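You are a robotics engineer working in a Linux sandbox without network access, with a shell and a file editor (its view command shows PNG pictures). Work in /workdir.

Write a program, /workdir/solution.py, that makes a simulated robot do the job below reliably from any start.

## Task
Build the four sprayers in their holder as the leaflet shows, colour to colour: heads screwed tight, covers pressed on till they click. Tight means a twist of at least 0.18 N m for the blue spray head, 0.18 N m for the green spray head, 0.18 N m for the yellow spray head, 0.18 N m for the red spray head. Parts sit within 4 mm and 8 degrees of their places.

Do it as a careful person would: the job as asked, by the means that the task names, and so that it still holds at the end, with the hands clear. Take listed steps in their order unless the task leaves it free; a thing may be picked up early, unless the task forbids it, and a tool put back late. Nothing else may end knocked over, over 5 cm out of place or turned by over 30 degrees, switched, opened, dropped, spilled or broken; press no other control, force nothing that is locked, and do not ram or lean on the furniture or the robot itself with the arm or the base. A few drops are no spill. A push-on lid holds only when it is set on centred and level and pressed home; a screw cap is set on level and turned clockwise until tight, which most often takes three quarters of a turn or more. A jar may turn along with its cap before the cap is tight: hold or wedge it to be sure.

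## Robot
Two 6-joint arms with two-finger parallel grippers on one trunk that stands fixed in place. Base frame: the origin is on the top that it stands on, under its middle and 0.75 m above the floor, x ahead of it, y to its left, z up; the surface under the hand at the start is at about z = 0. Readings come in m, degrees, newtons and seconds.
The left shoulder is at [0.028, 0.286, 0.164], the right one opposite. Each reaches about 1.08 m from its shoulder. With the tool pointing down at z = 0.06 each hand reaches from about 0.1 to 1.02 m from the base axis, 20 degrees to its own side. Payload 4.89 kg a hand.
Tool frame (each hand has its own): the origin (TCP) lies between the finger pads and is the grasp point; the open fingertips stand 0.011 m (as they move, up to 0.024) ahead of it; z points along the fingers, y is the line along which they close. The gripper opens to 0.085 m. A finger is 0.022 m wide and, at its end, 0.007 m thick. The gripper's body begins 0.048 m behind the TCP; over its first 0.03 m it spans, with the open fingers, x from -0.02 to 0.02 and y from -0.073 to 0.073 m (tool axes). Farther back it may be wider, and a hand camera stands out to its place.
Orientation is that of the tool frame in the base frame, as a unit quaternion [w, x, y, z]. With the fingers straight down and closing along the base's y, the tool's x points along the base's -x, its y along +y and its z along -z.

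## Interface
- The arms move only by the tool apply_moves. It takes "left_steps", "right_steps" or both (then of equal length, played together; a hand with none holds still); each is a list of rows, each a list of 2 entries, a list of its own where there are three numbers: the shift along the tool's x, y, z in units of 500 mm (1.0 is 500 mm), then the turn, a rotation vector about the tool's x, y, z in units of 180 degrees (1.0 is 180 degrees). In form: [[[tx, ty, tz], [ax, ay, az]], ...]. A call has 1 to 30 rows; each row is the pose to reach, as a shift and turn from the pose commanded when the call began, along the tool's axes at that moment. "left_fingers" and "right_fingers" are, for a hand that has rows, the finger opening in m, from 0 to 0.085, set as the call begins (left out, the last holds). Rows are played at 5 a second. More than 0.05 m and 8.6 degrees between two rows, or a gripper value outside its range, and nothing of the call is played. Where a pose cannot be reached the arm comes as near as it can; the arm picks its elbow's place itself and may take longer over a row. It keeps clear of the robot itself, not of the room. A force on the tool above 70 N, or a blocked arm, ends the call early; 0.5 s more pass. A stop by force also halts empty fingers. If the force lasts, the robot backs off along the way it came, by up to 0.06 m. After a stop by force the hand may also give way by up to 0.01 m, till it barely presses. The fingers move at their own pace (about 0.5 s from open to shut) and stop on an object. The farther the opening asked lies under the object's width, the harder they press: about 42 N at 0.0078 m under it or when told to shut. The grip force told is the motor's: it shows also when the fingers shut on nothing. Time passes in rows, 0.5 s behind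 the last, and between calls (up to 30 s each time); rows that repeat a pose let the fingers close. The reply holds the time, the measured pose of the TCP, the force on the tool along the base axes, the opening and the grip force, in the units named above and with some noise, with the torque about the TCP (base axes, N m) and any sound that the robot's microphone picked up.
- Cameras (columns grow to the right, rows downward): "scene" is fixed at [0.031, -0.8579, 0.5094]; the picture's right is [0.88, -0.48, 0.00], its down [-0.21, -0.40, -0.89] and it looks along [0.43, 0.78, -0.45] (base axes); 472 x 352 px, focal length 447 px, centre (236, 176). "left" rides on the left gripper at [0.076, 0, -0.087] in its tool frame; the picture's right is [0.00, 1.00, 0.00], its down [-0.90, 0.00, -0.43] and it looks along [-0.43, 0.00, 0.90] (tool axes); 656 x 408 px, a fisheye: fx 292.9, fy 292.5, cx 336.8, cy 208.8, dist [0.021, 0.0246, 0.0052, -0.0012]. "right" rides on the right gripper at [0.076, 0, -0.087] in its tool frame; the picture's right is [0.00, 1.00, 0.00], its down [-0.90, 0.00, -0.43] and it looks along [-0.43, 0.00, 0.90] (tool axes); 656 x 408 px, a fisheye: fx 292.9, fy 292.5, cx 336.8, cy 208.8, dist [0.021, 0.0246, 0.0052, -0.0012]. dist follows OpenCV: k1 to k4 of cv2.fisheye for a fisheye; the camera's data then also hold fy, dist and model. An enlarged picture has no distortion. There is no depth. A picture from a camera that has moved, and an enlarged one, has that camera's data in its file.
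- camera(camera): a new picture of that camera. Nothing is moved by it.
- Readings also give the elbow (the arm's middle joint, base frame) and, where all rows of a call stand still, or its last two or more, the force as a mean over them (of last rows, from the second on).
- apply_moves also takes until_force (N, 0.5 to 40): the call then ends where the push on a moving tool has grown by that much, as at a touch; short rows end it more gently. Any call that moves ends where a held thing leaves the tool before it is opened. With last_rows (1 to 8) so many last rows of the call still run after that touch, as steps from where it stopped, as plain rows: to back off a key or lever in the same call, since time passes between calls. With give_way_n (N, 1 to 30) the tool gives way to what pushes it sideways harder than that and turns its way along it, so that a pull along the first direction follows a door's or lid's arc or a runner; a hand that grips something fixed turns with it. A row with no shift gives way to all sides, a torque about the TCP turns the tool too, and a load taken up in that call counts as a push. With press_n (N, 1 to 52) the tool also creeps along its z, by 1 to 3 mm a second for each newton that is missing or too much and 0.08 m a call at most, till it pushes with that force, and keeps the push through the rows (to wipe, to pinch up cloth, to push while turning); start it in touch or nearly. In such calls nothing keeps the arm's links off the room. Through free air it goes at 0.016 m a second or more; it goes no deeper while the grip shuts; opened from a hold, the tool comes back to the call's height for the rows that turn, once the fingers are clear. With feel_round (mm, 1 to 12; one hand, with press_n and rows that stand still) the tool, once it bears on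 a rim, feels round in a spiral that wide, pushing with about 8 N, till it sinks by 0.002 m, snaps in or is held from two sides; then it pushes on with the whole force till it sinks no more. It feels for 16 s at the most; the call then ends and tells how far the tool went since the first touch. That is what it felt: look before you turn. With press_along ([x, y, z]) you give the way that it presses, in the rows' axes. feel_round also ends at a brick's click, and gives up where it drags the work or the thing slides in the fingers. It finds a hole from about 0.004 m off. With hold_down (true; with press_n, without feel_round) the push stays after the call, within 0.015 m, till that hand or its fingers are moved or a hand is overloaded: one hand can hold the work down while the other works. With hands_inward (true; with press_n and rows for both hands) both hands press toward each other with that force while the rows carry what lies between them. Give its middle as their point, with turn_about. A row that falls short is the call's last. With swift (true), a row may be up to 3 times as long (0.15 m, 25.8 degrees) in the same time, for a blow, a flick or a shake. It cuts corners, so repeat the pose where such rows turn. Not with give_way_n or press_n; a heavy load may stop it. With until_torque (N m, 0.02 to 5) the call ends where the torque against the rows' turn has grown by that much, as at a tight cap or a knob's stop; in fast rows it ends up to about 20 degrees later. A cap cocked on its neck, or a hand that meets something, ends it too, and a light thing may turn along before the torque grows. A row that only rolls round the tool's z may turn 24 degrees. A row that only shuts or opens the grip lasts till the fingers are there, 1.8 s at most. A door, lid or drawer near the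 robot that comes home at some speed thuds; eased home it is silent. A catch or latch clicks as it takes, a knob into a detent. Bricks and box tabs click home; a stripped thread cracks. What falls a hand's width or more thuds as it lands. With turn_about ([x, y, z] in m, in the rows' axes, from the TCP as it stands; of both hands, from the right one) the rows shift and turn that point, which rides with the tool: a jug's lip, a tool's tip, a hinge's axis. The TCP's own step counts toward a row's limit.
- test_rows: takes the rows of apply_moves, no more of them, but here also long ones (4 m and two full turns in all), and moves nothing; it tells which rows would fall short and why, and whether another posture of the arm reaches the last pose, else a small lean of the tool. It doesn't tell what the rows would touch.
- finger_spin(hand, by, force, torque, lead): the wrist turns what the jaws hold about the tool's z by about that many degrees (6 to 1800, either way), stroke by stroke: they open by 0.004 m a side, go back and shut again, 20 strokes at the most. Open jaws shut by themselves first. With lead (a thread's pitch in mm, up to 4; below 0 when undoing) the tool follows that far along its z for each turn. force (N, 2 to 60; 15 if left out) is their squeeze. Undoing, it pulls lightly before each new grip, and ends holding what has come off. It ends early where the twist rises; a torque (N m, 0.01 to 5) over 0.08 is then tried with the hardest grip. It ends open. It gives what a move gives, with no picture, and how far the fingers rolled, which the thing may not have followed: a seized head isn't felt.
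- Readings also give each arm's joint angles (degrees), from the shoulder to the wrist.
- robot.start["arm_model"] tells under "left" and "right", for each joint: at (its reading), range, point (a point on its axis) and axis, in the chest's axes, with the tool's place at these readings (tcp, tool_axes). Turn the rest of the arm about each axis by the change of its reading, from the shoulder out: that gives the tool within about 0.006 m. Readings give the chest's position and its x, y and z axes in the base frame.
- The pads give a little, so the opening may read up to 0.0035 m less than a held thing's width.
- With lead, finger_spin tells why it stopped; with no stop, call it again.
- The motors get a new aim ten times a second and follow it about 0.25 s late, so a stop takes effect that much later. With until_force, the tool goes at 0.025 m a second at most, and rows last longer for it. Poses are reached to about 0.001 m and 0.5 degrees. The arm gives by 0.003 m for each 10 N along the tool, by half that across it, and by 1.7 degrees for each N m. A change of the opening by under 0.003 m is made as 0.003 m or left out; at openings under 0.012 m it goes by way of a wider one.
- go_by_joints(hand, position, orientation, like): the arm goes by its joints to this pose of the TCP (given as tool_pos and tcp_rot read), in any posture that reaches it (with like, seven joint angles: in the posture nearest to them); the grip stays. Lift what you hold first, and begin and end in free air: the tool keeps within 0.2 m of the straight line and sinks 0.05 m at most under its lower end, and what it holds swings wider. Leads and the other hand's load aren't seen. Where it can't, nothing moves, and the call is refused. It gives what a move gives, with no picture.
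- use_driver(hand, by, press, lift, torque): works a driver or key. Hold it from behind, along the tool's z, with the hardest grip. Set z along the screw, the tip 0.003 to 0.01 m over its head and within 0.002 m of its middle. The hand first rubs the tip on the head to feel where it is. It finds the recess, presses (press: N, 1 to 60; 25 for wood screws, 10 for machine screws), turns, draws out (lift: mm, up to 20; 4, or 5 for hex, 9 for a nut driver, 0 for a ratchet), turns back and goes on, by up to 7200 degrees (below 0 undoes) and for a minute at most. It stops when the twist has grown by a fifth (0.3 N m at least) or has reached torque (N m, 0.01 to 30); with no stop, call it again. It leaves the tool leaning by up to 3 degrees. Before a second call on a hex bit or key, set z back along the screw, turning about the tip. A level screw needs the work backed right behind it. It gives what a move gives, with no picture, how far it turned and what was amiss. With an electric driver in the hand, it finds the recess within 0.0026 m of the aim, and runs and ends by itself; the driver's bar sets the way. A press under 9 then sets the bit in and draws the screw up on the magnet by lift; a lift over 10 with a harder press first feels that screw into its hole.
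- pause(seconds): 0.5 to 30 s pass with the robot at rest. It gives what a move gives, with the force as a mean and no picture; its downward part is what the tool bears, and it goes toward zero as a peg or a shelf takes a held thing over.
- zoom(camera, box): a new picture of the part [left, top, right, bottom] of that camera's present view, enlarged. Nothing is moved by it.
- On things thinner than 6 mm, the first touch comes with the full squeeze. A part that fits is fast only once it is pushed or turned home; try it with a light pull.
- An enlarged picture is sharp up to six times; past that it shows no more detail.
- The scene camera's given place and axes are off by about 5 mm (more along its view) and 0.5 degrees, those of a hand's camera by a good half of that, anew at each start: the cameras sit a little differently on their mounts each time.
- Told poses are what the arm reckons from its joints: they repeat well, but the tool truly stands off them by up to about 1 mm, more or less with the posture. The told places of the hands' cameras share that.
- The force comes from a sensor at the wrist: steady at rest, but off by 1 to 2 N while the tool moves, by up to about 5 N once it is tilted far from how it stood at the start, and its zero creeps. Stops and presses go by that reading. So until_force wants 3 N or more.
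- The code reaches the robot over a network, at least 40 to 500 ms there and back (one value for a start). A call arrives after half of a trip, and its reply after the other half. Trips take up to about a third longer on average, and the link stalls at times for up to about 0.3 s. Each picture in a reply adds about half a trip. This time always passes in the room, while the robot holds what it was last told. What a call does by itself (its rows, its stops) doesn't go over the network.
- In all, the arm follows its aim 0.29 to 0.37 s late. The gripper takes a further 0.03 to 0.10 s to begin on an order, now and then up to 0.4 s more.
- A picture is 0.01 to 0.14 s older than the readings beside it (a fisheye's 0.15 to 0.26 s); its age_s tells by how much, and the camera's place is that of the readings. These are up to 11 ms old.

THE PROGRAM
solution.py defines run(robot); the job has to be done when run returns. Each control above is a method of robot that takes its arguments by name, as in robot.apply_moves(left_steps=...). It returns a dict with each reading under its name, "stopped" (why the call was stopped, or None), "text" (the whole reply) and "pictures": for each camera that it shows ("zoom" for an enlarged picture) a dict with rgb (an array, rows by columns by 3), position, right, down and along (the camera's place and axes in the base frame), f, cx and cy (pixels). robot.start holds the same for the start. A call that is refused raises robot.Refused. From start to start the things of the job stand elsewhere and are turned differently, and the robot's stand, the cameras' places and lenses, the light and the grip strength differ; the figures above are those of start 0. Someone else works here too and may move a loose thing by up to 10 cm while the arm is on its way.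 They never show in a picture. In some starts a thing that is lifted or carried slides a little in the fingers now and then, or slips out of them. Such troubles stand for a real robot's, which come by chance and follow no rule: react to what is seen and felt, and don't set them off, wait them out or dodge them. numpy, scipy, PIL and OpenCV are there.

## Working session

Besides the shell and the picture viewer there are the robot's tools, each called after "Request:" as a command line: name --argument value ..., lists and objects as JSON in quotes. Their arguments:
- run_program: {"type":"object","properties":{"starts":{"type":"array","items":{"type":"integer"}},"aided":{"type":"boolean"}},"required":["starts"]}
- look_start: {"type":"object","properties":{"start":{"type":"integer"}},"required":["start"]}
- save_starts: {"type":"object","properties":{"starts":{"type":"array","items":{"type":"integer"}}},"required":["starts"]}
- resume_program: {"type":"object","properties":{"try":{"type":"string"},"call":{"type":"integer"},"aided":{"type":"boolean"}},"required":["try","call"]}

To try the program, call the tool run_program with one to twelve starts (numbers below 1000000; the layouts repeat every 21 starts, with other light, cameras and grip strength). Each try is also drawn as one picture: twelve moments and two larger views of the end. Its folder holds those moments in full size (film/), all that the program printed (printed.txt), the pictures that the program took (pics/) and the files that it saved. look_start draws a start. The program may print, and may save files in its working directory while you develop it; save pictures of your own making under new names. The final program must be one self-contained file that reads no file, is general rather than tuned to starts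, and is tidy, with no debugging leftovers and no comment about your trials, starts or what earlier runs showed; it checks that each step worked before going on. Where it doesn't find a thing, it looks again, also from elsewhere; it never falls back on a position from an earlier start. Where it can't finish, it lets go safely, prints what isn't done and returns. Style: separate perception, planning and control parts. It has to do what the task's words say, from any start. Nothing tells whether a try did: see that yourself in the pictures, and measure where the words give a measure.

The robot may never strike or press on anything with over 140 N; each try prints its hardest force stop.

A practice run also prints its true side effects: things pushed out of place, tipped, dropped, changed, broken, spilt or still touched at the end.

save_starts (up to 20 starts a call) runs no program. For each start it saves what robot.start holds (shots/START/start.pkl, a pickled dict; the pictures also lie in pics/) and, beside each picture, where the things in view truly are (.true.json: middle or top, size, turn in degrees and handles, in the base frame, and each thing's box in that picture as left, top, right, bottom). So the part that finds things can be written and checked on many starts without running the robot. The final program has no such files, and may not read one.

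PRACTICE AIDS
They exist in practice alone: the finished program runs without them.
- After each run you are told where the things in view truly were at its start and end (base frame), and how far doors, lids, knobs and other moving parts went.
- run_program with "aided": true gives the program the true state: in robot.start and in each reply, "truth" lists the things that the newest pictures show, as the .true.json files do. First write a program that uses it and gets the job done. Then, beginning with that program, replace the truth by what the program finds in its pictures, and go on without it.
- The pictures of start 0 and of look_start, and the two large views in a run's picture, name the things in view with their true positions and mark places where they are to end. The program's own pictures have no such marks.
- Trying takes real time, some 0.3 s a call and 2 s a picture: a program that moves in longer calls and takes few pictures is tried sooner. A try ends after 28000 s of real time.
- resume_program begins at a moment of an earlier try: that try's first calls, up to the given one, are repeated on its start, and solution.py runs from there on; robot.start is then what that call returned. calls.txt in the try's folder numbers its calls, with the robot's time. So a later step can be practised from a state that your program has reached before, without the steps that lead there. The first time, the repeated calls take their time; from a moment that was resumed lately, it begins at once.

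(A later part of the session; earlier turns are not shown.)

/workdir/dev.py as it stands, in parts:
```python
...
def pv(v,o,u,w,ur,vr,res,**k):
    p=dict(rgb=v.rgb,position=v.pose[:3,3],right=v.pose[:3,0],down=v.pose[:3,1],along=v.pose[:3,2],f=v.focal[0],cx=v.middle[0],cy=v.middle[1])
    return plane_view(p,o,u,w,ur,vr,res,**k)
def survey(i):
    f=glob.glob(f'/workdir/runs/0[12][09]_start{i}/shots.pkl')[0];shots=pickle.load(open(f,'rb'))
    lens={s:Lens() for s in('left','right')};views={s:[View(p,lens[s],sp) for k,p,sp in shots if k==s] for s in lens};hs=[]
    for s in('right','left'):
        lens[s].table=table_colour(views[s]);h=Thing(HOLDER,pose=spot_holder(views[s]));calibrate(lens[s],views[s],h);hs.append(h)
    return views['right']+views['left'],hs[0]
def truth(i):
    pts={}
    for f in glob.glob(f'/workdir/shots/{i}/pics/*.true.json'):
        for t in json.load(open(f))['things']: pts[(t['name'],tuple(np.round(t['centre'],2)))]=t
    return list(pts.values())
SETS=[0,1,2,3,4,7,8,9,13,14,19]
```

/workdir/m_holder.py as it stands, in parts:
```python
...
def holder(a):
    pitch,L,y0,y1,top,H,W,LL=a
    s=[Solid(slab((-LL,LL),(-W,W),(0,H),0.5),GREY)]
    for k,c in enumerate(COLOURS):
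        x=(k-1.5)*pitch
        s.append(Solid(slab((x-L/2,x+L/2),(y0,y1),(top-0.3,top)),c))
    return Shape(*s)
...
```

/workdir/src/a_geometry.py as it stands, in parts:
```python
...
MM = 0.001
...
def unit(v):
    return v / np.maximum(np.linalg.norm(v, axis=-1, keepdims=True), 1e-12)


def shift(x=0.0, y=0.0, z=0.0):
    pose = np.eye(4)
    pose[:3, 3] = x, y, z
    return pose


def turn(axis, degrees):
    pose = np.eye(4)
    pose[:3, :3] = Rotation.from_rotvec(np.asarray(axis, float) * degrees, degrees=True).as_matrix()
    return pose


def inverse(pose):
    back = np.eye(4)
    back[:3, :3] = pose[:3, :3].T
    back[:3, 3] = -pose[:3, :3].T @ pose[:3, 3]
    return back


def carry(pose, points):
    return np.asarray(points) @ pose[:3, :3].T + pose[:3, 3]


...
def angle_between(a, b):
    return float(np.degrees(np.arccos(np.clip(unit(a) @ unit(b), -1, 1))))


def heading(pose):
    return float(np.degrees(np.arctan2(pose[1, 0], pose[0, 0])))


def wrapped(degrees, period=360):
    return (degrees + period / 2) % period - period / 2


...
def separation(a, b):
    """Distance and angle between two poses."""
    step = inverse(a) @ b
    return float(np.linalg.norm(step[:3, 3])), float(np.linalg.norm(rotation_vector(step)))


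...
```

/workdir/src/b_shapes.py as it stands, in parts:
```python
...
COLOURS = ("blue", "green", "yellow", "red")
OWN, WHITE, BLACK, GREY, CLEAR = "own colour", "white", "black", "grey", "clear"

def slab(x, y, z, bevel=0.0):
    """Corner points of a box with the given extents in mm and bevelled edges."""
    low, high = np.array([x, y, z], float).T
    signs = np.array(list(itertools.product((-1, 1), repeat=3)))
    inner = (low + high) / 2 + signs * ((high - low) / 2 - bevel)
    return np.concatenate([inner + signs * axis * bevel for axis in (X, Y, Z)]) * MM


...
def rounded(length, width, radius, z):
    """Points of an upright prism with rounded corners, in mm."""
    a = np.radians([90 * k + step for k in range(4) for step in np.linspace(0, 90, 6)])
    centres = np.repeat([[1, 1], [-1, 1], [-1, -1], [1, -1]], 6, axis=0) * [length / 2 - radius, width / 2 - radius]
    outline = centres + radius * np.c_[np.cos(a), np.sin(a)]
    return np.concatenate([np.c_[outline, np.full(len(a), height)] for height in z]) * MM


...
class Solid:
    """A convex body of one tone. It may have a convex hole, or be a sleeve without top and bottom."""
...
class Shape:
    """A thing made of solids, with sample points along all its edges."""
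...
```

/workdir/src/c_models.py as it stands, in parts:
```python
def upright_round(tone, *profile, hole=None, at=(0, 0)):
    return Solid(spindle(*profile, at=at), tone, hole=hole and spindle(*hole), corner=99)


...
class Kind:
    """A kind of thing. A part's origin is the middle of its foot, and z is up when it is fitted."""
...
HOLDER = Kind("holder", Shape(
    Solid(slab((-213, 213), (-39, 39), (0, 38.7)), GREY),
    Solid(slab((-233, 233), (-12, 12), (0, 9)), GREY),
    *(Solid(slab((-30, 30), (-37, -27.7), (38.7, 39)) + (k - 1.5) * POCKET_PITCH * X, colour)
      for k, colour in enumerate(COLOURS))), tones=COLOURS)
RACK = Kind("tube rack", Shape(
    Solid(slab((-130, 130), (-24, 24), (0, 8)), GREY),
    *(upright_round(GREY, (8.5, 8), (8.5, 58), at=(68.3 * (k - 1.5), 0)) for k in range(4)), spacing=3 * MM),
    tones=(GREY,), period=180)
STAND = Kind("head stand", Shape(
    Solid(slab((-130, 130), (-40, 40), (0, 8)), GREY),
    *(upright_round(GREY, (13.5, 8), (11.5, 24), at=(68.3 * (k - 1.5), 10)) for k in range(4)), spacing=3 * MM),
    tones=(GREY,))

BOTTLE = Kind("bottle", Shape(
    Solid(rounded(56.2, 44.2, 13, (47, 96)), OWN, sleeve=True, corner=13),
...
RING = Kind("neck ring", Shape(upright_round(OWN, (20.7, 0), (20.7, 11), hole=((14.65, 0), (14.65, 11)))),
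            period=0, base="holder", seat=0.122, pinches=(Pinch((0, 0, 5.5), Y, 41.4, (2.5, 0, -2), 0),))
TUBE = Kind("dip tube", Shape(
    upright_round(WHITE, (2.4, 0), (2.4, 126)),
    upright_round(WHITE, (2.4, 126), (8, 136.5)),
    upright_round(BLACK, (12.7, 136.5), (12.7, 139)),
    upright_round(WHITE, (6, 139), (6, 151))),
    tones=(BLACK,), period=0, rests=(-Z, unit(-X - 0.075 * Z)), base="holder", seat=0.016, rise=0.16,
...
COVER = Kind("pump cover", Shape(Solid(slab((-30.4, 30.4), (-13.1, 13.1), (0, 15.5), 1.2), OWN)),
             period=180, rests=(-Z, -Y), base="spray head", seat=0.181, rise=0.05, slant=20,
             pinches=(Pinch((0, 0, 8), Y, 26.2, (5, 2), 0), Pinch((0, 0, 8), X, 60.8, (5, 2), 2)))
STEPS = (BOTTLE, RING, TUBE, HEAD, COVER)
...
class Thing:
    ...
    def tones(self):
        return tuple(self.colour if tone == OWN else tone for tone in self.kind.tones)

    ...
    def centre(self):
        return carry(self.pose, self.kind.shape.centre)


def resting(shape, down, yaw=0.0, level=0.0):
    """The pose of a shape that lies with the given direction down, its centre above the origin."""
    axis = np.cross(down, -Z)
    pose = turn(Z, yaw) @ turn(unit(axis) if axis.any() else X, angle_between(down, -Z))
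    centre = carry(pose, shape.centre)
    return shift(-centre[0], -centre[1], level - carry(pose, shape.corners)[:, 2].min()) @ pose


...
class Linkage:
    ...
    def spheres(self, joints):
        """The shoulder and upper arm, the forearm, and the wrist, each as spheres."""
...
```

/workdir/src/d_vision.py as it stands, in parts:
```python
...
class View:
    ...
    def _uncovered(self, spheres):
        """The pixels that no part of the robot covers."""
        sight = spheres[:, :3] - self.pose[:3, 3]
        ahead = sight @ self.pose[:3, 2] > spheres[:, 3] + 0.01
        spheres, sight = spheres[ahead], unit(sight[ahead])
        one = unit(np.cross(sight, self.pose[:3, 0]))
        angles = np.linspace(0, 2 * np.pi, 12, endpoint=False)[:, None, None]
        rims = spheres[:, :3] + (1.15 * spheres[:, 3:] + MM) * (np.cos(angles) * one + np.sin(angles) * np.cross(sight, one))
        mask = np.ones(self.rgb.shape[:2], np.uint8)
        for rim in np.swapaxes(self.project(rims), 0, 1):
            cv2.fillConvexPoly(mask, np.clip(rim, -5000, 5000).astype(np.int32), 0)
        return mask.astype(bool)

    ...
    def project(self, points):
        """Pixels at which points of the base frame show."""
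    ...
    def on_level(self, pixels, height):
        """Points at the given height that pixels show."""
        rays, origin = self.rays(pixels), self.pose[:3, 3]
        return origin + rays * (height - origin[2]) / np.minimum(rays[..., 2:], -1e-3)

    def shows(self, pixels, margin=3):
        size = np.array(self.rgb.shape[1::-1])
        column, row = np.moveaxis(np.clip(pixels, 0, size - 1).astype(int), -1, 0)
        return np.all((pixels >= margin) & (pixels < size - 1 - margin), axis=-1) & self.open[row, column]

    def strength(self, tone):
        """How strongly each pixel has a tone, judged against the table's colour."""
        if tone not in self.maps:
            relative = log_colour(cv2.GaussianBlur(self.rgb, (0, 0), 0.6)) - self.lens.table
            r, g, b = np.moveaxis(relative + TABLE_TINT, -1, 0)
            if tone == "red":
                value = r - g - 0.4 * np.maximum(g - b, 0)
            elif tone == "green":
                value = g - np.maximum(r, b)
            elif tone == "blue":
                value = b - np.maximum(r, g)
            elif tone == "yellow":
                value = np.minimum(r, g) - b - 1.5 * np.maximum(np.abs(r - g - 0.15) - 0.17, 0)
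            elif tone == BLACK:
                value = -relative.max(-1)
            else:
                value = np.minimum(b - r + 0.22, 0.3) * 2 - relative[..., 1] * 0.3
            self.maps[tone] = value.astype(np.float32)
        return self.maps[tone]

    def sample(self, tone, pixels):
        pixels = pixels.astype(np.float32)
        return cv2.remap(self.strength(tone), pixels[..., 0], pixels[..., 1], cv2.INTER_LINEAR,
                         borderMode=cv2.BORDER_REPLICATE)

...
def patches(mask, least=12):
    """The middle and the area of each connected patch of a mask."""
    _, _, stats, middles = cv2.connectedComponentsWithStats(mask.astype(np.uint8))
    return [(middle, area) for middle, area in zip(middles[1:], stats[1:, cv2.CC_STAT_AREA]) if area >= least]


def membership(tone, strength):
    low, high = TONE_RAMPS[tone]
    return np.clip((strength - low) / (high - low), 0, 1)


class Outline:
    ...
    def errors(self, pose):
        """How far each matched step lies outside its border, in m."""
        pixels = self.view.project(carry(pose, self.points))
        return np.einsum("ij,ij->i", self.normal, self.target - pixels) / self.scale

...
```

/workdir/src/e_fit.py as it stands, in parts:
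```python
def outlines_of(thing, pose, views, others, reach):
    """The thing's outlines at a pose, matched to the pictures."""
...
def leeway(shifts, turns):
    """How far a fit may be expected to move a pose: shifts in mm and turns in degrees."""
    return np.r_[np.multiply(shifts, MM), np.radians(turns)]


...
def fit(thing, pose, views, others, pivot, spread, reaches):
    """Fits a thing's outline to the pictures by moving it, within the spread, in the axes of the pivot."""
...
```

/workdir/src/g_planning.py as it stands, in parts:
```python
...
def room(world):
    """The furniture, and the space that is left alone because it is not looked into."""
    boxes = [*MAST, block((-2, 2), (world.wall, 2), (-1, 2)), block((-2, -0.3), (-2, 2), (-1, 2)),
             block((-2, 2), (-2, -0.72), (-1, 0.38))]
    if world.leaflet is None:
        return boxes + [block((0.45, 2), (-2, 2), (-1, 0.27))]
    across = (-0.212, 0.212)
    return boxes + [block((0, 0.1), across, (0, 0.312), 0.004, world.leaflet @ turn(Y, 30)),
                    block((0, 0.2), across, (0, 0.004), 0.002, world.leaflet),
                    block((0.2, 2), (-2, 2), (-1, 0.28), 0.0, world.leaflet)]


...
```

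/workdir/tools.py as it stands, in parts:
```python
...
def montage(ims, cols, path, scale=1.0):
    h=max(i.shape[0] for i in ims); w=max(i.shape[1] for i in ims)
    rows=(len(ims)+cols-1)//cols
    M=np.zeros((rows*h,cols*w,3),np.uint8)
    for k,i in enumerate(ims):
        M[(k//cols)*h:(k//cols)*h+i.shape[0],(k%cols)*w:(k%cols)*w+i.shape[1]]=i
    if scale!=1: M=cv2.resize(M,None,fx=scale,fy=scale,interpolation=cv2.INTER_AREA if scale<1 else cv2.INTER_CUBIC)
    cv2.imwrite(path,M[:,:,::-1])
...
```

View /workdir/tmp/a.png

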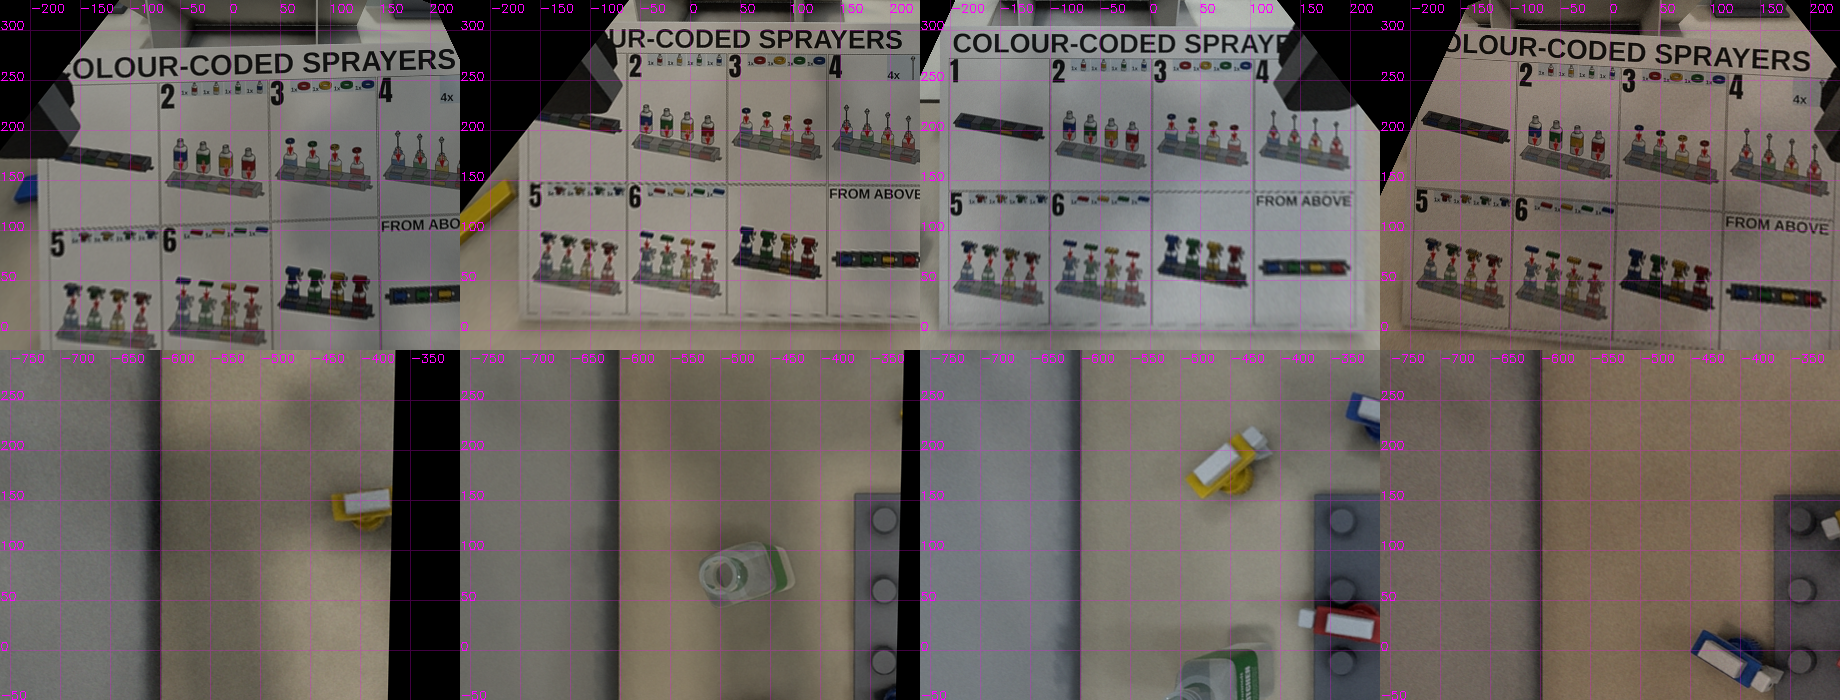

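```bash
cd /workdir; python - <<'E'
p='src/d_vision.py';s=open(p).read()
s=s.replace("(1.15 * spheres[:, 3:] + MM)","(1.2 * spheres[:, 3:] + 1.2 * MM)")
open(p,'w').write(s)
p='src/c_models.py';s=open(p).read()
s=s.replace('''BOTTLE = Kind("bottle"''','''# The leaflet leans back from the middle of its foot. Its dark print and its blank paper are given as
# lines on the sheet: from and to across it, and the height, in mm.
LEAFLET_LEAN = turn(Y, 30)
LEAFLET = Kind("leaflet", Shape(Solid(carry(LEAFLET_LEAN, slab((0, 3), (-208, 208), (0, 302))), WHITE), spacing=0.05))
LEAFLET_INK = ((-195, 195, 283), (-195, 195, 291), (-190, -115, 204), (12, 88, 70), (12, 88, 62), (112, 192, 62))
LEAFLET_PAPER = ((-190, 190, 232), (-190, 190, 150), (-190, -115, 178), (12, 190, 110), (112, 192, 82), (12, 190, 30))

BOTTLE = Kind("bottle"''')
open(p,'w').write(s)
E
cat > src/f_world.py <<'E'


def paint(canvas, view, shape, pose, tone, corner=(0, 0), scale=1.0):
    """Draws where a shape shows a tone; the canvas begins at a corner of the view and has its own scale."""
    eye = carry(inverse(pose), view.pose[:3, 3])

    def polygon(points):
        return cv2.convexHull((((view.project(carry(pose, points)) - corner + 0.5) * scale - 0.5) * 16).astype(np.float32))

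    def fill(outline, value):
        if outline is not None:
            cv2.fillConvexPoly(canvas, np.clip(outline, -1e5, 1e5).astype(np.int32), value, shift=4)

    for solid in sorted(shape.opaque, key=lambda solid: -np.linalg.norm(solid.centre - eye)):
        corners = solid.hull.corners
        fill(polygon(corners), int(solid.tone == tone or (solid.tone == OWN and tone in COLOURS)))
        if solid.sleeve and abs(eye[2] - solid.centre[2]) > solid.half[2]:
            fill(polygon(corners[(corners[:, 2] > solid.centre[2]) == (eye[2] > solid.centre[2])]), 0)
        if solid.hole is not None:
            upper = solid.hole.corners[:, 2] > solid.centre[2]
            fill(cv2.intersectConvexConvex(polygon(solid.hole.corners[upper]), polygon(solid.hole.corners[~upper]))[1], 0)
    return canvas


def disc(radius):
    return cv2.getStructuringElement(cv2.MORPH_ELLIPSE, (2 * int(radius) + 1,) * 2)


def marked_point(kind):
    """The middle of the solids by which a kind is seen."""
    corners = np.concatenate([solid.hull.corners for solid in kind.shape.solids if solid.tone in kind.tones])
    return (corners.min(0) + corners.max(0)) / 2


def guesses(thing, view, pixel, count=3):
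    """The rest poses in which a thing best explains the patch at a pixel, each with its score."""
    kind, tone, mark = thing.kind, thing.tones[0], marked_point(thing.kind)
    point = view.on_level(pixel, 0.03)
    size = max(np.linalg.norm(solid.hull.corners - mark, axis=1).max() for solid in kind.shape.solids if solid.tone in kind.tones)
    radius = np.linalg.norm(view.project(point + size * unit(np.cross(X, point - view.pose[:3, 3]))) - pixel)
    scale, half, slack = min(1.0, 26 / radius), 50, 22
    corner = pixel - (half + slack) / scale
    warp = np.c_[np.eye(2) * scale, (0.5 - corner) * scale - 0.5]
    seen = membership(tone, view.strength(tone)) * view.open
    seen = cv2.warpAffine(cv2.GaussianBlur(seen, (0, 0), 0.4 / scale), warp, (2 * (half + slack),) * 2)
    reach = int(min(slack, 0.8 * radius * scale))
    seen = seen[slack - reach:len(seen) - slack + reach, slack - reach:len(seen) - slack + reach]
    scored = []
    for rank, down in enumerate(kind.rests):
        period = (kind.period or 1) if abs(down[2]) > 0.99 else 180 if kind in (BOTTLE, COVER) else 360
        for yaw in np.arange(0, period, 12):
            pose = resting(kind.shape, down, yaw, 0.008 if kind is TUBE and rank == 0 else 0.0)
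            height = carry(pose, mark)[2]
            placed = shift(*view.on_level(pixel, height) - carry(pose, mark)) @ pose
            inside = paint(np.zeros((2 * half,) * 2, np.uint8), view, kind.shape, placed, tone, corner + slack / scale, scale)
            if inside.sum() < 6:
                continue
            rim = cv2.dilate(inside, disc(3)) - inside
            scores = cv2.matchTemplate(seen, (inside / inside.sum() - rim / rim.sum()).astype(np.float32), cv2.TM_CCORR)
            _, score, _, place = cv2.minMaxLoc(scores)
            moved = view.on_level(pixel + (np.array(place) - reach) / scale, height) - carry(pose, mark)
            scored.append((score - 0.02 * bool(rank), shift(*moved) @ pose))
    best = []
    for score, pose in sorted(scored, key=lambda entry: -entry[0]):
        if len(best) < count and score > 0.3 and all(misfit(kind, pose, other)[1] > 30 for _, other in best):
            best.append((score, pose))
    return best


def nearest_twin(kind, pose, reference):
    """The pose, out of those in which a kind looks the same, that is nearest to a reference."""
    if kind in (RING, COVER) and pose[:3, 2] @ reference[:3, 2] < 0:
        pose = pose @ shift(z=2 * kind.shape.centre[2]) @ turn(X, 180)
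    offset = heading(inverse(pose) @ reference)
    return pose @ turn(Z, offset - (wrapped(offset, kind.period) if kind.period else 0))


def misfit(kind, pose, reference):
    """Distance and angle between two poses of a kind."""
    mark = shift(*marked_point(kind))
    return separation(nearest_twin(kind, pose, reference) @ mark, reference @ mark)


def share(result):
    return result.agreed.sum() / max(result.expected.sum(), 1)


def support(result):
    """How well the pictures bear a fit out: about one for each view that agrees fully."""
    shares = result.agreed / (result.expected + 12)
    return float(np.maximum(2 * shares - 1, -0.35)[result.expected > 25].sum())


def best_views(thing, pose, views, count):
    """The views that show a thing at a pose from nearest by."""
    point = carry(pose, marked_point(thing.kind))
    showing = [view for view in views if view.shows(view.project(point + 0.012 * np.array([X, -X, Y, -Y]))).sum() >= 2]
    return sorted(showing, key=lambda view: np.linalg.norm(view.pose[:3, 3] - point))[:count]


def settle(thing, pose, views, others, reaches=(7, 3.5, 1.5)):
    """Fits a thing that lies about: flat on the table or on a plate, unless leaning fits clearly better."""
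    kind = thing.kind
    pivot = shift(*carry(pose, marked_point(kind)))
    flat = fit(thing, pose, views, others, pivot, leeway((10, 10, 2), (0.03, 0.03, 15)), reaches)
    if 0.3 < share(flat) < 0.93 and kind.pinches and len(views) > 1:
        leaning = fit(thing, flat.pose, views, others, pivot, leeway((10, 10, 6), (10, 10, 15)), (6, *reaches[-2:]))
        if share(leaning) > share(flat) + 0.06:
            return leaning
    foot = carry(flat.pose, kind.shape.corners)[:, 2].min()
    level = 0.008 if foot > 0.004 else 0.0
    if abs(foot - level) > 0.003:
        return flat
    return fit(thing, shift(z=level - foot) @ flat.pose, views, others, pivot,
               leeway((10, 10, 0.01), (0.01, 0.01, 15)), reaches[-1:])


class World:
    """What is known of the things on the table."""

    def __init__(self):
        self.holder, self.rack, self.stand, self.leaflet = map(Thing, (HOLDER, RACK, STAND, LEAFLET))
        self.parts = [Thing(kind, "" if kind is TUBE else colour) for kind in STEPS for colour in COLOURS]
        self.wall = 0.53   # no part of an arm may go farther to the left

    @property
    def known(self):
        return [thing for thing in (self.holder, self.rack, self.stand, self.leaflet, *self.parts) if thing.pose is not None]

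    def unexplained(self, view, tone):
        """Patches of a tone over the table that no known thing accounts for."""
        covered = np.zeros(view.open.shape, np.uint8)
        for thing in self.known:
            drawn = WHITE if thing.kind is LEAFLET else tone
            if (drawn in thing.tones or drawn in thing.kind.shape.tones) and view.faces(thing.centre):
                covered |= paint(np.zeros_like(covered), view, thing.kind.shape, thing.pose, drawn)
        mask = cv2.morphologyEx(view.mask(tone).astype(np.uint8), cv2.MORPH_CLOSE, disc(1)) > cv2.dilate(covered, disc(3))
        found = []
        for pixel, area in patches(mask):
            point = view.on_level(pixel, 0.14 if tone == BLACK else 0.02)
            sight = point - view.pose[:3, 3]
            size = area * (sight @ view.pose[:3, 2]) ** 3 / np.linalg.norm(sight) / view.focal.prod()
            least, most = {GREY: (4000, 40000), BLACK: (120, 900)}.get(tone, (120, 5000))
            if -0.12 < point[0] < 0.76 and -0.72 < point[1] < self.wall + 0.03 and least < size / MM ** 2 < most:
                found.append((pixel, point, size))
        return found

    def detect(self, views, wanted):
        """Looks for the wanted things among the unexplained patches and notes where they are."""
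        for tone in dict.fromkeys(thing.tones[0] for thing in wanted):
            tried, finds = [], []
            while missing := {thing.kind: thing for thing in wanted if thing.pose is None and thing.tones[0] == tone}:
                seeds = [(size / np.linalg.norm(point - view.pose[:3, 3]) ** 2, view, pixel) for view in views
                         for pixel, point, size in self.unexplained(view, tone)
                         if not any(view is old and np.linalg.norm(pixel - place) < 8 for old, place in tried)]
                sure = False
                for _, view, pixel in sorted(seeds, key=lambda seed: -seed[0])[:40 - len(tried)]:
                    tried.append((view, pixel))
                    find = self._explain(missing.values(), view, pixel, views)
                    finds += [find] if find else []
                    if sure := bool(find) and support(find[1]) > 1.2 and share(find[1]) > 0.8:
                        break
                finds = [(kind, result) for kind, result in finds if kind in missing and self._vacant(kind, result.pose)]
                if not finds:
                    break
                kind, result = finds[-1] if sure else max(finds, key=lambda find: support(find[1]))
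                missing[kind].pose = result.pose

    def _explain(self, things, seed_view, pixel, views):
        """The kind and fit that best explain a patch, or None."""
        ranked = sorted(((score, thing, pose) for thing in things for score, pose in guesses(thing, seed_view, pixel)),
                        key=lambda entry: -entry[0])
        finds = []
        for score, thing, pose in ranked[:5]:
            if score > ranked[0][0] - 0.2:
                result = settle(thing, pose, best_views(thing, pose, views, 5), self.known)
                if support(result) > 0.6 and share(result) > 0.6 and (result.agreed > 15).sum() >= 2:
                    finds.append((thing.kind, result))
                    if share(result) > 0.93:
                        break
        return max(finds, key=lambda find: share(find[1]), default=None)

    def _vacant(self, kind, pose):
        mark = carry(pose, marked_point(kind))
        return all(np.linalg.norm(carry(thing.pose, marked_point(thing.kind)) - mark) > 0.018
                   for thing in self.parts if thing.pose is not None)

    def find_leaflet(self, views):
        """Finds the leaflet behind the holder by its print."""
        def on_sheet(lines):
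            points = np.concatenate([np.linspace((0, -a, z), (0, -b, z), (b - a) // 16) for a, b, z in lines])
            return carry(LEAFLET_LEAN, points * MM)

        ink, paper = on_sheet(LEAFLET_INK), on_sheet(LEAFLET_PAPER)
        best = shift(*self.holder.pose[:3, 3] + 0.18 * X)
        for step, count in ((0.008, 10), (0.002, 3)):
            steps = np.arange(-count, count + 1) * step
            poses = np.array([best @ shift(x, y) @ turn(Z, yaw) for yaw in np.arange(-5, 6) * step * 250
                              for x in steps for y in steps])
            totals, counts = np.zeros((2, 2, len(poses)))
            for view in views:
                if view.shows(view.project(carry(best, paper))).mean() > 0.4:
                    for k, points in enumerate((ink, paper)):
                        pixels = view.project(points @ np.swapaxes(poses[:, :3, :3], 1, 2) + poses[:, None, :3, 3])
                        shown = view.shows(pixels)
                        totals[k] += (view.sample(PRINT, pixels) * shown).sum(1)
                        counts[k] += shown.sum(1)
            contrast = np.subtract(*totals / (counts + 10))
            best = poses[contrast.argmax()]
        self.leaflet.pose = best if contrast.max() > 0.2 else None
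        return contrast.max()

    def find_wall(self, views):
        """Finds the left edge of the table, along which the wall runs."""
        across = self.holder.pose[1, 3] + np.arange(0.42, 0.9, 0.003)
        grid = np.stack(np.meshgrid(np.linspace(0.15, 0.6, 24), across, 0), -1)[:, :, 0]
        grey, counts = np.zeros((2, len(across)))
        for view in views:
            pixels = view.project(grid)
            shown = view.shows(pixels)
            grey += (membership(GREY, view.sample(GREY, pixels)) * shown).sum(1)
            counts += shown.sum(1)
        beyond = (grey > 0.5 * counts) | (counts < 10)
        self.wall = max(self.wall, across[np.argmax(beyond) if beyond.any() else -1] + 0.015)
E
python - <<'E'
p='/workdir/src/d_vision.py';s=open(p).read()
s=s.replace('''    def shows(self, pixels, margin=3):''','''    def faces(self, point):
        return (point - self.pose[:3, 3]) @ self.pose[:3, 2] > 0.05

    def shows(self, pixels, margin=3):''')
s=s.replace('''            else:
                value = np.minimum(b - r + 0.22''','''            elif tone == PRINT:
                value = cv2.GaussianBlur(cv2.morphologyEx(g, cv2.MORPH_BLACKHAT, np.ones((31, 31))), (0, 0), 2.5)
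            else:
                value = np.minimum(b - r + 0.22''')
open(p,'w').write(s)
p='/workdir/src/b_shapes.py';s=open(p).read()
s=s.replace('OWN, WHITE, BLACK, GREY, CLEAR = "own colour", "white", "black", "grey", "clear"','OWN, WHITE, BLACK, GREY, CLEAR, PRINT = "own colour", "white", "black", "grey", "clear", "print"')
open(p,'w').write(s)
p='/workdir/src/g_planning.py';s=open(p).read()
s=s.replace('''    if world.leaflet is None:''','''    foot = world.leaflet.pose
    if foot is None:''').replace("world.leaflet @ turn(Y, 30)","foot @ LEAFLET_LEAN").replace("0.002, world.leaflet)","0.002, foot)").replace("0.0, world.leaflet)","0.0, foot)")
open(p,'w').write(s)
E
cat > t.py <<'E'
from dev import *
ims=[]
for i in SETS:
    views,h=survey(i);w=World();w.holder=h;t=time.time();c=w.find_leaflet(views);w.find_wall(views)
    print(i,round(c,2),(w.leaflet.pose[:3,3]-h.pose[:3,3]),round(heading(w.leaflet.pose),1),round(w.wall-h.pose[1,3],3),round(time.time()-t,1),end=' ')
    t=time.time();w.detect(views,[w.stand,w.rack])
    print([None if k.pose is None else ((k.pose[:3,3]-h.pose[:3,3]).round(3),round(heading(k.pose),1)) for k in(w.rack,w.stand)],round(time.time()-t,1))
    F=w.leaflet.pose@LEAFLET_LEAN
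    ims.append(pv(views[0 if i<10 else 11],F[:3,3],-F[:3,1],F[:3,2],(-0.23,0.23),(-0.02,0.33),0.0015,grid=0.1,lab=0.1))
montage(ims,4,'tmp/a.png')
E
python t.py
```

```text
0 0.58 [ 0.1501 -0.0419  0.    ] 3.0 0.618 0.8 [(array([ 0.025, -0.31 , -0.   ]), -0.1), (array([ 0.025,  0.325, -0.   ]), -180.0)] 0.8
1 0.64 [ 0.1762 -0.0139  0.    ] 2.0 0.618 0.7 [(array([ 0.026, -0.311, -0.   ]), 0.1), (array([ 0.026,  0.325, -0.   ]), 0.0)] 0.5
2 0.56 [ 0.178 -0.002  0.   ] 0.0 0.618 1.0 [(array([ 0.025, -0.311, -0.   ]), -0.0), (array([ 0.026,  0.326, -0.   ]), 0.1)] 1.4
3 0.59 [ 0.182 -0.036  0.   ] -0.5 0.621 0.8 [(array([ 0.025, -0.31 , -0.   ]), -0.1), (array([ 0.027,  0.326, -0.   ]), -0.1)] 0.3
4 0.56 [ 0.1739 -0.0098  0.    ] -0.5 0.618 0.7 [(array([ 0.026, -0.31 , -0.   ]), 0.0), (array([ 0.026,  0.325, -0.   ]), -0.1)] 0.4
7 0.57 [ 0.168  -0.0161  0.    ] -1.0 0.618 0.8 [(array([ 0.026, -0.31 , -0.   ]), 0.0), (array([ 0.025,  0.325, -0.   ]), -179.9)] 1.0
8 0.58 [ 0.1639 -0.006   0.    ] 2.0 0.618 0.7 [(array([ 0.025, -0.31 , -0.   ]), -0.0), (array([ 0.025,  0.325, -0.   ]), -0.1)] 0.5
9 0.58 [ 0.172 -0.048  0.   ] 1.0 0.618 0.9 [(array([ 0.025, -0.311, -0.   ]), -0.0), (array([ 0.025,  0.325, -0.   ]), 0.0)] 0.6
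13 0.57 [0.174 0.006 0.   ] 1.0 0.618 0.8 [(array([ 0.025, -0.31 , -0.   ]), 0.1), (array([ 0.026,  0.326, -0.   ]), 179.9)] 0.4
14 0.56 [0.1798 0.086  0.    ] 1.5 0.618 1.0 [(array([ 0.025, -0.31 , -0.   ]), 0.0), (array([ 0.026,  0.324, -0.   ]), -0.0)] 0.3
19 0.61 [ 0.1656 -0.0061  0.    ] -3.5 0.618 1.2 [(array([ 0.026, -0.31 , -0.   ]), 0.0), (array([ 0.025,  0.326, -0.004]), -180.0)] 1.9
```

```bash
cd /workdir; python - <<'E'
p='/workdir/src/c_models.py';s=open(p).read()
s=s.replace('''    *(upright_round(GREY, (13.5, 8), (11.5, 24), at=(68.3 * (k - 1.5), 10)) for k in range(4)), spacing=3 * MM),
    tones=(GREY,))''','''    *(Solid(rounded(27, 47, 13, (8, 24)) + 68.3 * (k - 1.5) * MM * X, CLEAR, corner=13) for k in range(4)), spacing=3 * MM),
    tones=(GREY,), period=180)''')
open(p,'w').write(s)
p='/workdir/src/f_world.py';s=open(p).read()
s=s.replace("((0.008, 10), (0.002, 3))","((0.008, 15), (0.002, 3))").replace("for x in steps for y in steps])","for x in steps[np.abs(steps) < 0.06] for y in steps])").replace("else -1] + 0.015)","else -1] + 0.012)")
s=s.replace("        return contrast.max()\n","")
open(p,'w').write(s)
E
cat >> dev.py <<'E'
def world_of(i,fresh=False):
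    f=f'/workdir/tmp/world{i}.pkl'
    w=World()
    if not fresh and os.path.exists(f):
        d=pickle.load(open(f,'rb'));w.wall=d['wall']
        for t,p in zip((w.holder,w.rack,w.stand,w.leaflet,*w.parts),d['poses']): t.pose=p
        return w,None
    views,w.holder=survey(i);w.find_leaflet(views);w.find_wall(views);w.detect(views,[w.stand,w.rack,*w.parts])
    pickle.dump(dict(wall=w.wall,poses=[t.pose for t in (w.holder,w.rack,w.stand,w.leaflet,*w.parts)]),open(f,'wb'))
    return w,views
def tilt(p): return angle_between(p[:3,2],Z)
def compare(w,tr):
    out=[]
    for t in w.parts:
        if t.pose is None: out.append(f'{t}: MISSING');continue
        c=[x for x in tr if x['name'].split()[-1]==t.kind.name.split()[-1] and x['name'].startswith(t.colour)]
        if not c:
            if tilt(t.pose)>1 or t.pose[2,3]>0.001: out.append(f'{t}: ? {t.centre.round(3)} tilt {tilt(t.pose):.0f} z {t.pose[2,3]*1000:.0f}')
            continue
        x=min(c,key=lambda x:np.linalg.norm(t.centre-x['centre']));e=(t.centre-x['centre'])*1000
        dy=wrapped(heading(t.pose)-x['yaw'],t.kind.period) if t.kind.period else 0
        if np.abs(e).max()>1.8 or abs(dy)>2.5 or abs(tilt(t.pose)-x['tilt'])>2: out.append(f'{t}: err {e.round(1)} yaw {dy:.0f} tilt {tilt(t.pose):.0f}/{x["tilt"]}')
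    return out
E
cat > t.py <<'E'
from dev import *
for i in map(int,sys.argv[1:]):
    t=time.time();w,views=world_of(i,True);print(i,round(time.time()-t),compare(w,truth(i)),flush=True)
E
(python t.py 0 1 2 3 4 7 > tmp/o1.txt 2>&1 &  python t.py 8 9 13 14 19 > tmp/o2.txt 2>&1; wait); cat tmp/o1.txt tmp/o2.txt
```

```text
0 36 ['yellow bottle: err [-0.1  2.2  0. ] yaw 0 tilt 0/0', 'dip tube: MISSING', 'dip tube: MISSING', 'dip tube: MISSING', 'dip tube: MISSING', 'green spray head: ? [0.134 0.117 0.029] tilt 2 z 1', 'yellow spray head: err [ 0.7  2.7 -2.3] yaw 1 tilt 0/5', 'green pump cover: err [-0.7  1.2  0.5] yaw 2 tilt 20/0', 'red pump cover: ? [ 0.265 -0.017  0.008] tilt 11 z 0']
1 39 ['dip tube: MISSING', 'dip tube: MISSING', 'dip tube: MISSING', 'dip tube: MISSING', 'green spray head: err [0.5 1.6 0.9] yaw -0 tilt 4/0', 'red spray head: ? [0.245 0.243 0.037] tilt 0 z 8']
2 47 ['blue bottle: MISSING', 'dip tube: MISSING', 'dip tube: MISSING', 'dip tube: MISSING', 'dip tube: MISSING', 'green pump cover: err [-1.1  0.9 -2.3] yaw 1 tilt 9/0', 'red pump cover: ? [ 0.137 -0.005  0.004] tilt 70 z 2']
3 46 ['green bottle: err [1.4 1.2 1.8] yaw -0 tilt 2/0', 'red bottle: err [ 0.8  0.7 -4.6] yaw 0 tilt 0/0', 'dip tube: MISSING', 'dip tube: MISSING', 'dip tube: MISSING', 'dip tube: MISSING', 'blue spray head: err [-3.5 15.9 -0.3] yaw 180 tilt 0/0', 'green pump cover: err [-3.5  2.1 -3. ] yaw -2 tilt 9/0']
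4 30 ['blue bottle: MISSING', 'yellow bottle: err [1.3 1.9 0. ] yaw 2 tilt 0/0', 'dip tube: MISSING', 'dip tube: MISSING', 'dip tube: MISSING', 'dip tube: MISSING', 'blue spray head: err [0.4 0.4 2.9] yaw -0 tilt 0/0', 'yellow spray head: ? [0.594 0.305 0.032] tilt 0 z 3', 'red spray head: ? [0.336 0.305 0.037] tilt 0 z 8', 'blue pump cover: err [0.1 1.1 2.9] yaw -2 tilt 14/0', 'green pump cover: err [0.9 0.9 0.1] yaw -0 tilt 12/0']
7 38 ['green bottle: MISSING', 'dip tube: MISSING', 'dip tube: MISSING', 'dip tube: MISSING', 'dip tube: MISSING', 'blue spray head: MISSING']
8 51 ['yellow bottle: MISSING', 'dip tube: MISSING', 'dip tube: MISSING', 'dip tube: MISSING', 'blue spray head: err [ 6.7 15.2  2.6] yaw -178 tilt 10/0', 'green spray head: MISSING', 'yellow spray head: ? [0.321 0.362 0.033] tilt 15 z 8', 'red spray head: ? [0.444 0.196 0.032] tilt 10 z 2', 'green pump cover: err [-0.3 -1.5  1.4] yaw 3 tilt 16/0']
9 28 ['blue bottle: MISSING', 'red bottle: err [-0.2 -0.8 -3. ] yaw -0 tilt 0/0', 'yellow neck ring: err [-0.9 -2.  -0.5] yaw 0 tilt 0/0', 'red neck ring: err [-0.1 -2.2 -0.5] yaw 0 tilt 0/0', 'dip tube: MISSING', 'dip tube: MISSING', 'dip tube: MISSING', 'dip tube: MISSING', 'green spray head: err [-9.3 12.2  2.2] yaw 179 tilt 4/0', 'blue pump cover: err [-2.  -1.1 -0.4] yaw 1 tilt 16/0']
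13 29 ['blue bottle: err [-2.1  1.4  3.4] yaw 0 tilt 0/0', 'dip tube: MISSING', 'dip tube: MISSING', 'dip tube: MISSING', 'dip tube: MISSING', 'blue spray head: err [ 5.2 17.2  4.9] yaw -179 tilt 11/0', 'green spray head: err [16.   8.4  2.8] yaw -179 tilt 10/0', 'red spray head: ? [0.327 0.408 0.037] tilt 0 z 8', 'green pump cover: err [-3.1  2.1 -3.3] yaw 0 tilt 0/0']
14 27 ['blue bottle: err [-0.1  2.   0. ] yaw 0 tilt 0/0', 'dip tube: MISSING', 'dip tube: MISSING', 'dip tube: MISSING', 'dip tube: MISSING', 'green spray head: err [-4.5 16.9  5.7] yaw -179 tilt 11/0', 'red spray head: ? [0.257 0.354 0.028] tilt 3 z -0']
19 35 ['dip tube: MISSING', 'dip tube: MISSING', 'dip tube: MISSING', 'dip tube: MISSING', 'blue spray head: MISSING', 'green spray head: err [-0.9 17.   5.8] yaw 177 tilt 12/0', 'yellow spray head: ? [0.471 0.397 0.034] tilt 7 z 4', 'red spray head: ? [0.328 0.385 0.033] tilt 14 z 7']
```

```bash
cd /workdir; cat >> dev.py <<'E'
def crop(view,point,size=0.07,out=220):
    c=view.project(point);r=np.linalg.norm(view.project(point+size*unit(np.cross(X,point-view.pose[:3,3])))-c)
    return c,r
def closeup(view,thing,pose,others=(),size=0.055,out=230,tone=None,reach=1.5):
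    pt=carry(pose,marked_point(thing.kind));c,r=crop(view,pt,size);s=out/(2*r);M=np.c_[np.eye(2)*s,(0.5-(c-r))*s-0.5]
    im=cv2.warpAffine(view.rgb,M,(out,out),flags=cv2.INTER_CUBIC)
    im=np.clip(im.astype(float)*(190/np.exp(view.lens.table).mean()),0,255).astype(np.uint8)
    tone=tone or thing.tones[0];st=view.strength(tone)
    m=cv2.warpAffine(np.clip((st+0.2)/1.2*255,0,255).astype(np.uint8),M,(out,out),flags=cv2.INTER_LINEAR);m=np.dstack([m]*3)
    mm=cv2.warpAffine(membership(tone,st)*view.open,M,(out,out))>0.5;m[mm,2]//=2
    for o in outlines_of(thing,pose,[view],others,reach*MM):
        px=view.project(carry(pose,o.points));ok=o.found&(np.abs(o.errors(pose))<0.7*MM+1/o.scale)
        for p,k in zip(px,ok):
            q=tuple(((M[:,:2]@p+M[:,2])*16).astype(int).tolist());cv2.circle(m,q,16,(0,200,255) if k else (255,0,0),-1,cv2.LINE_AA,4)
    return np.vstack([im,m])
E
cat > t.py <<'E'
from dev import *
ims=[]
def tp(i,name):
    x=[x for x in truth(i) if x['name']==name][0];k=[k for k in STEPS if k.name.split()[-1]==name.split()[-1]][0]
    return Thing(k,name.split()[0] if k is not TUBE else ''),shift(*x['centre'])@turn(Z,x['yaw'])@shift(*-k.shape.centre)
for i,names in ((13,('dip tube','blue spray head')),(0,('green pump cover',)),(4,('blue label bottle',))):
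    views,h=survey(i)
    for n in names:
        t,p=tp(i,n);vs=best_views(t,p,views,4)
        ims+=[closeup(v,t,p,size=0.03 if 'tube' in n else 0.055) for v in vs]
montage(ims,8,'tmp/a.png')
E
python t.py
```

```text
(no output)
```

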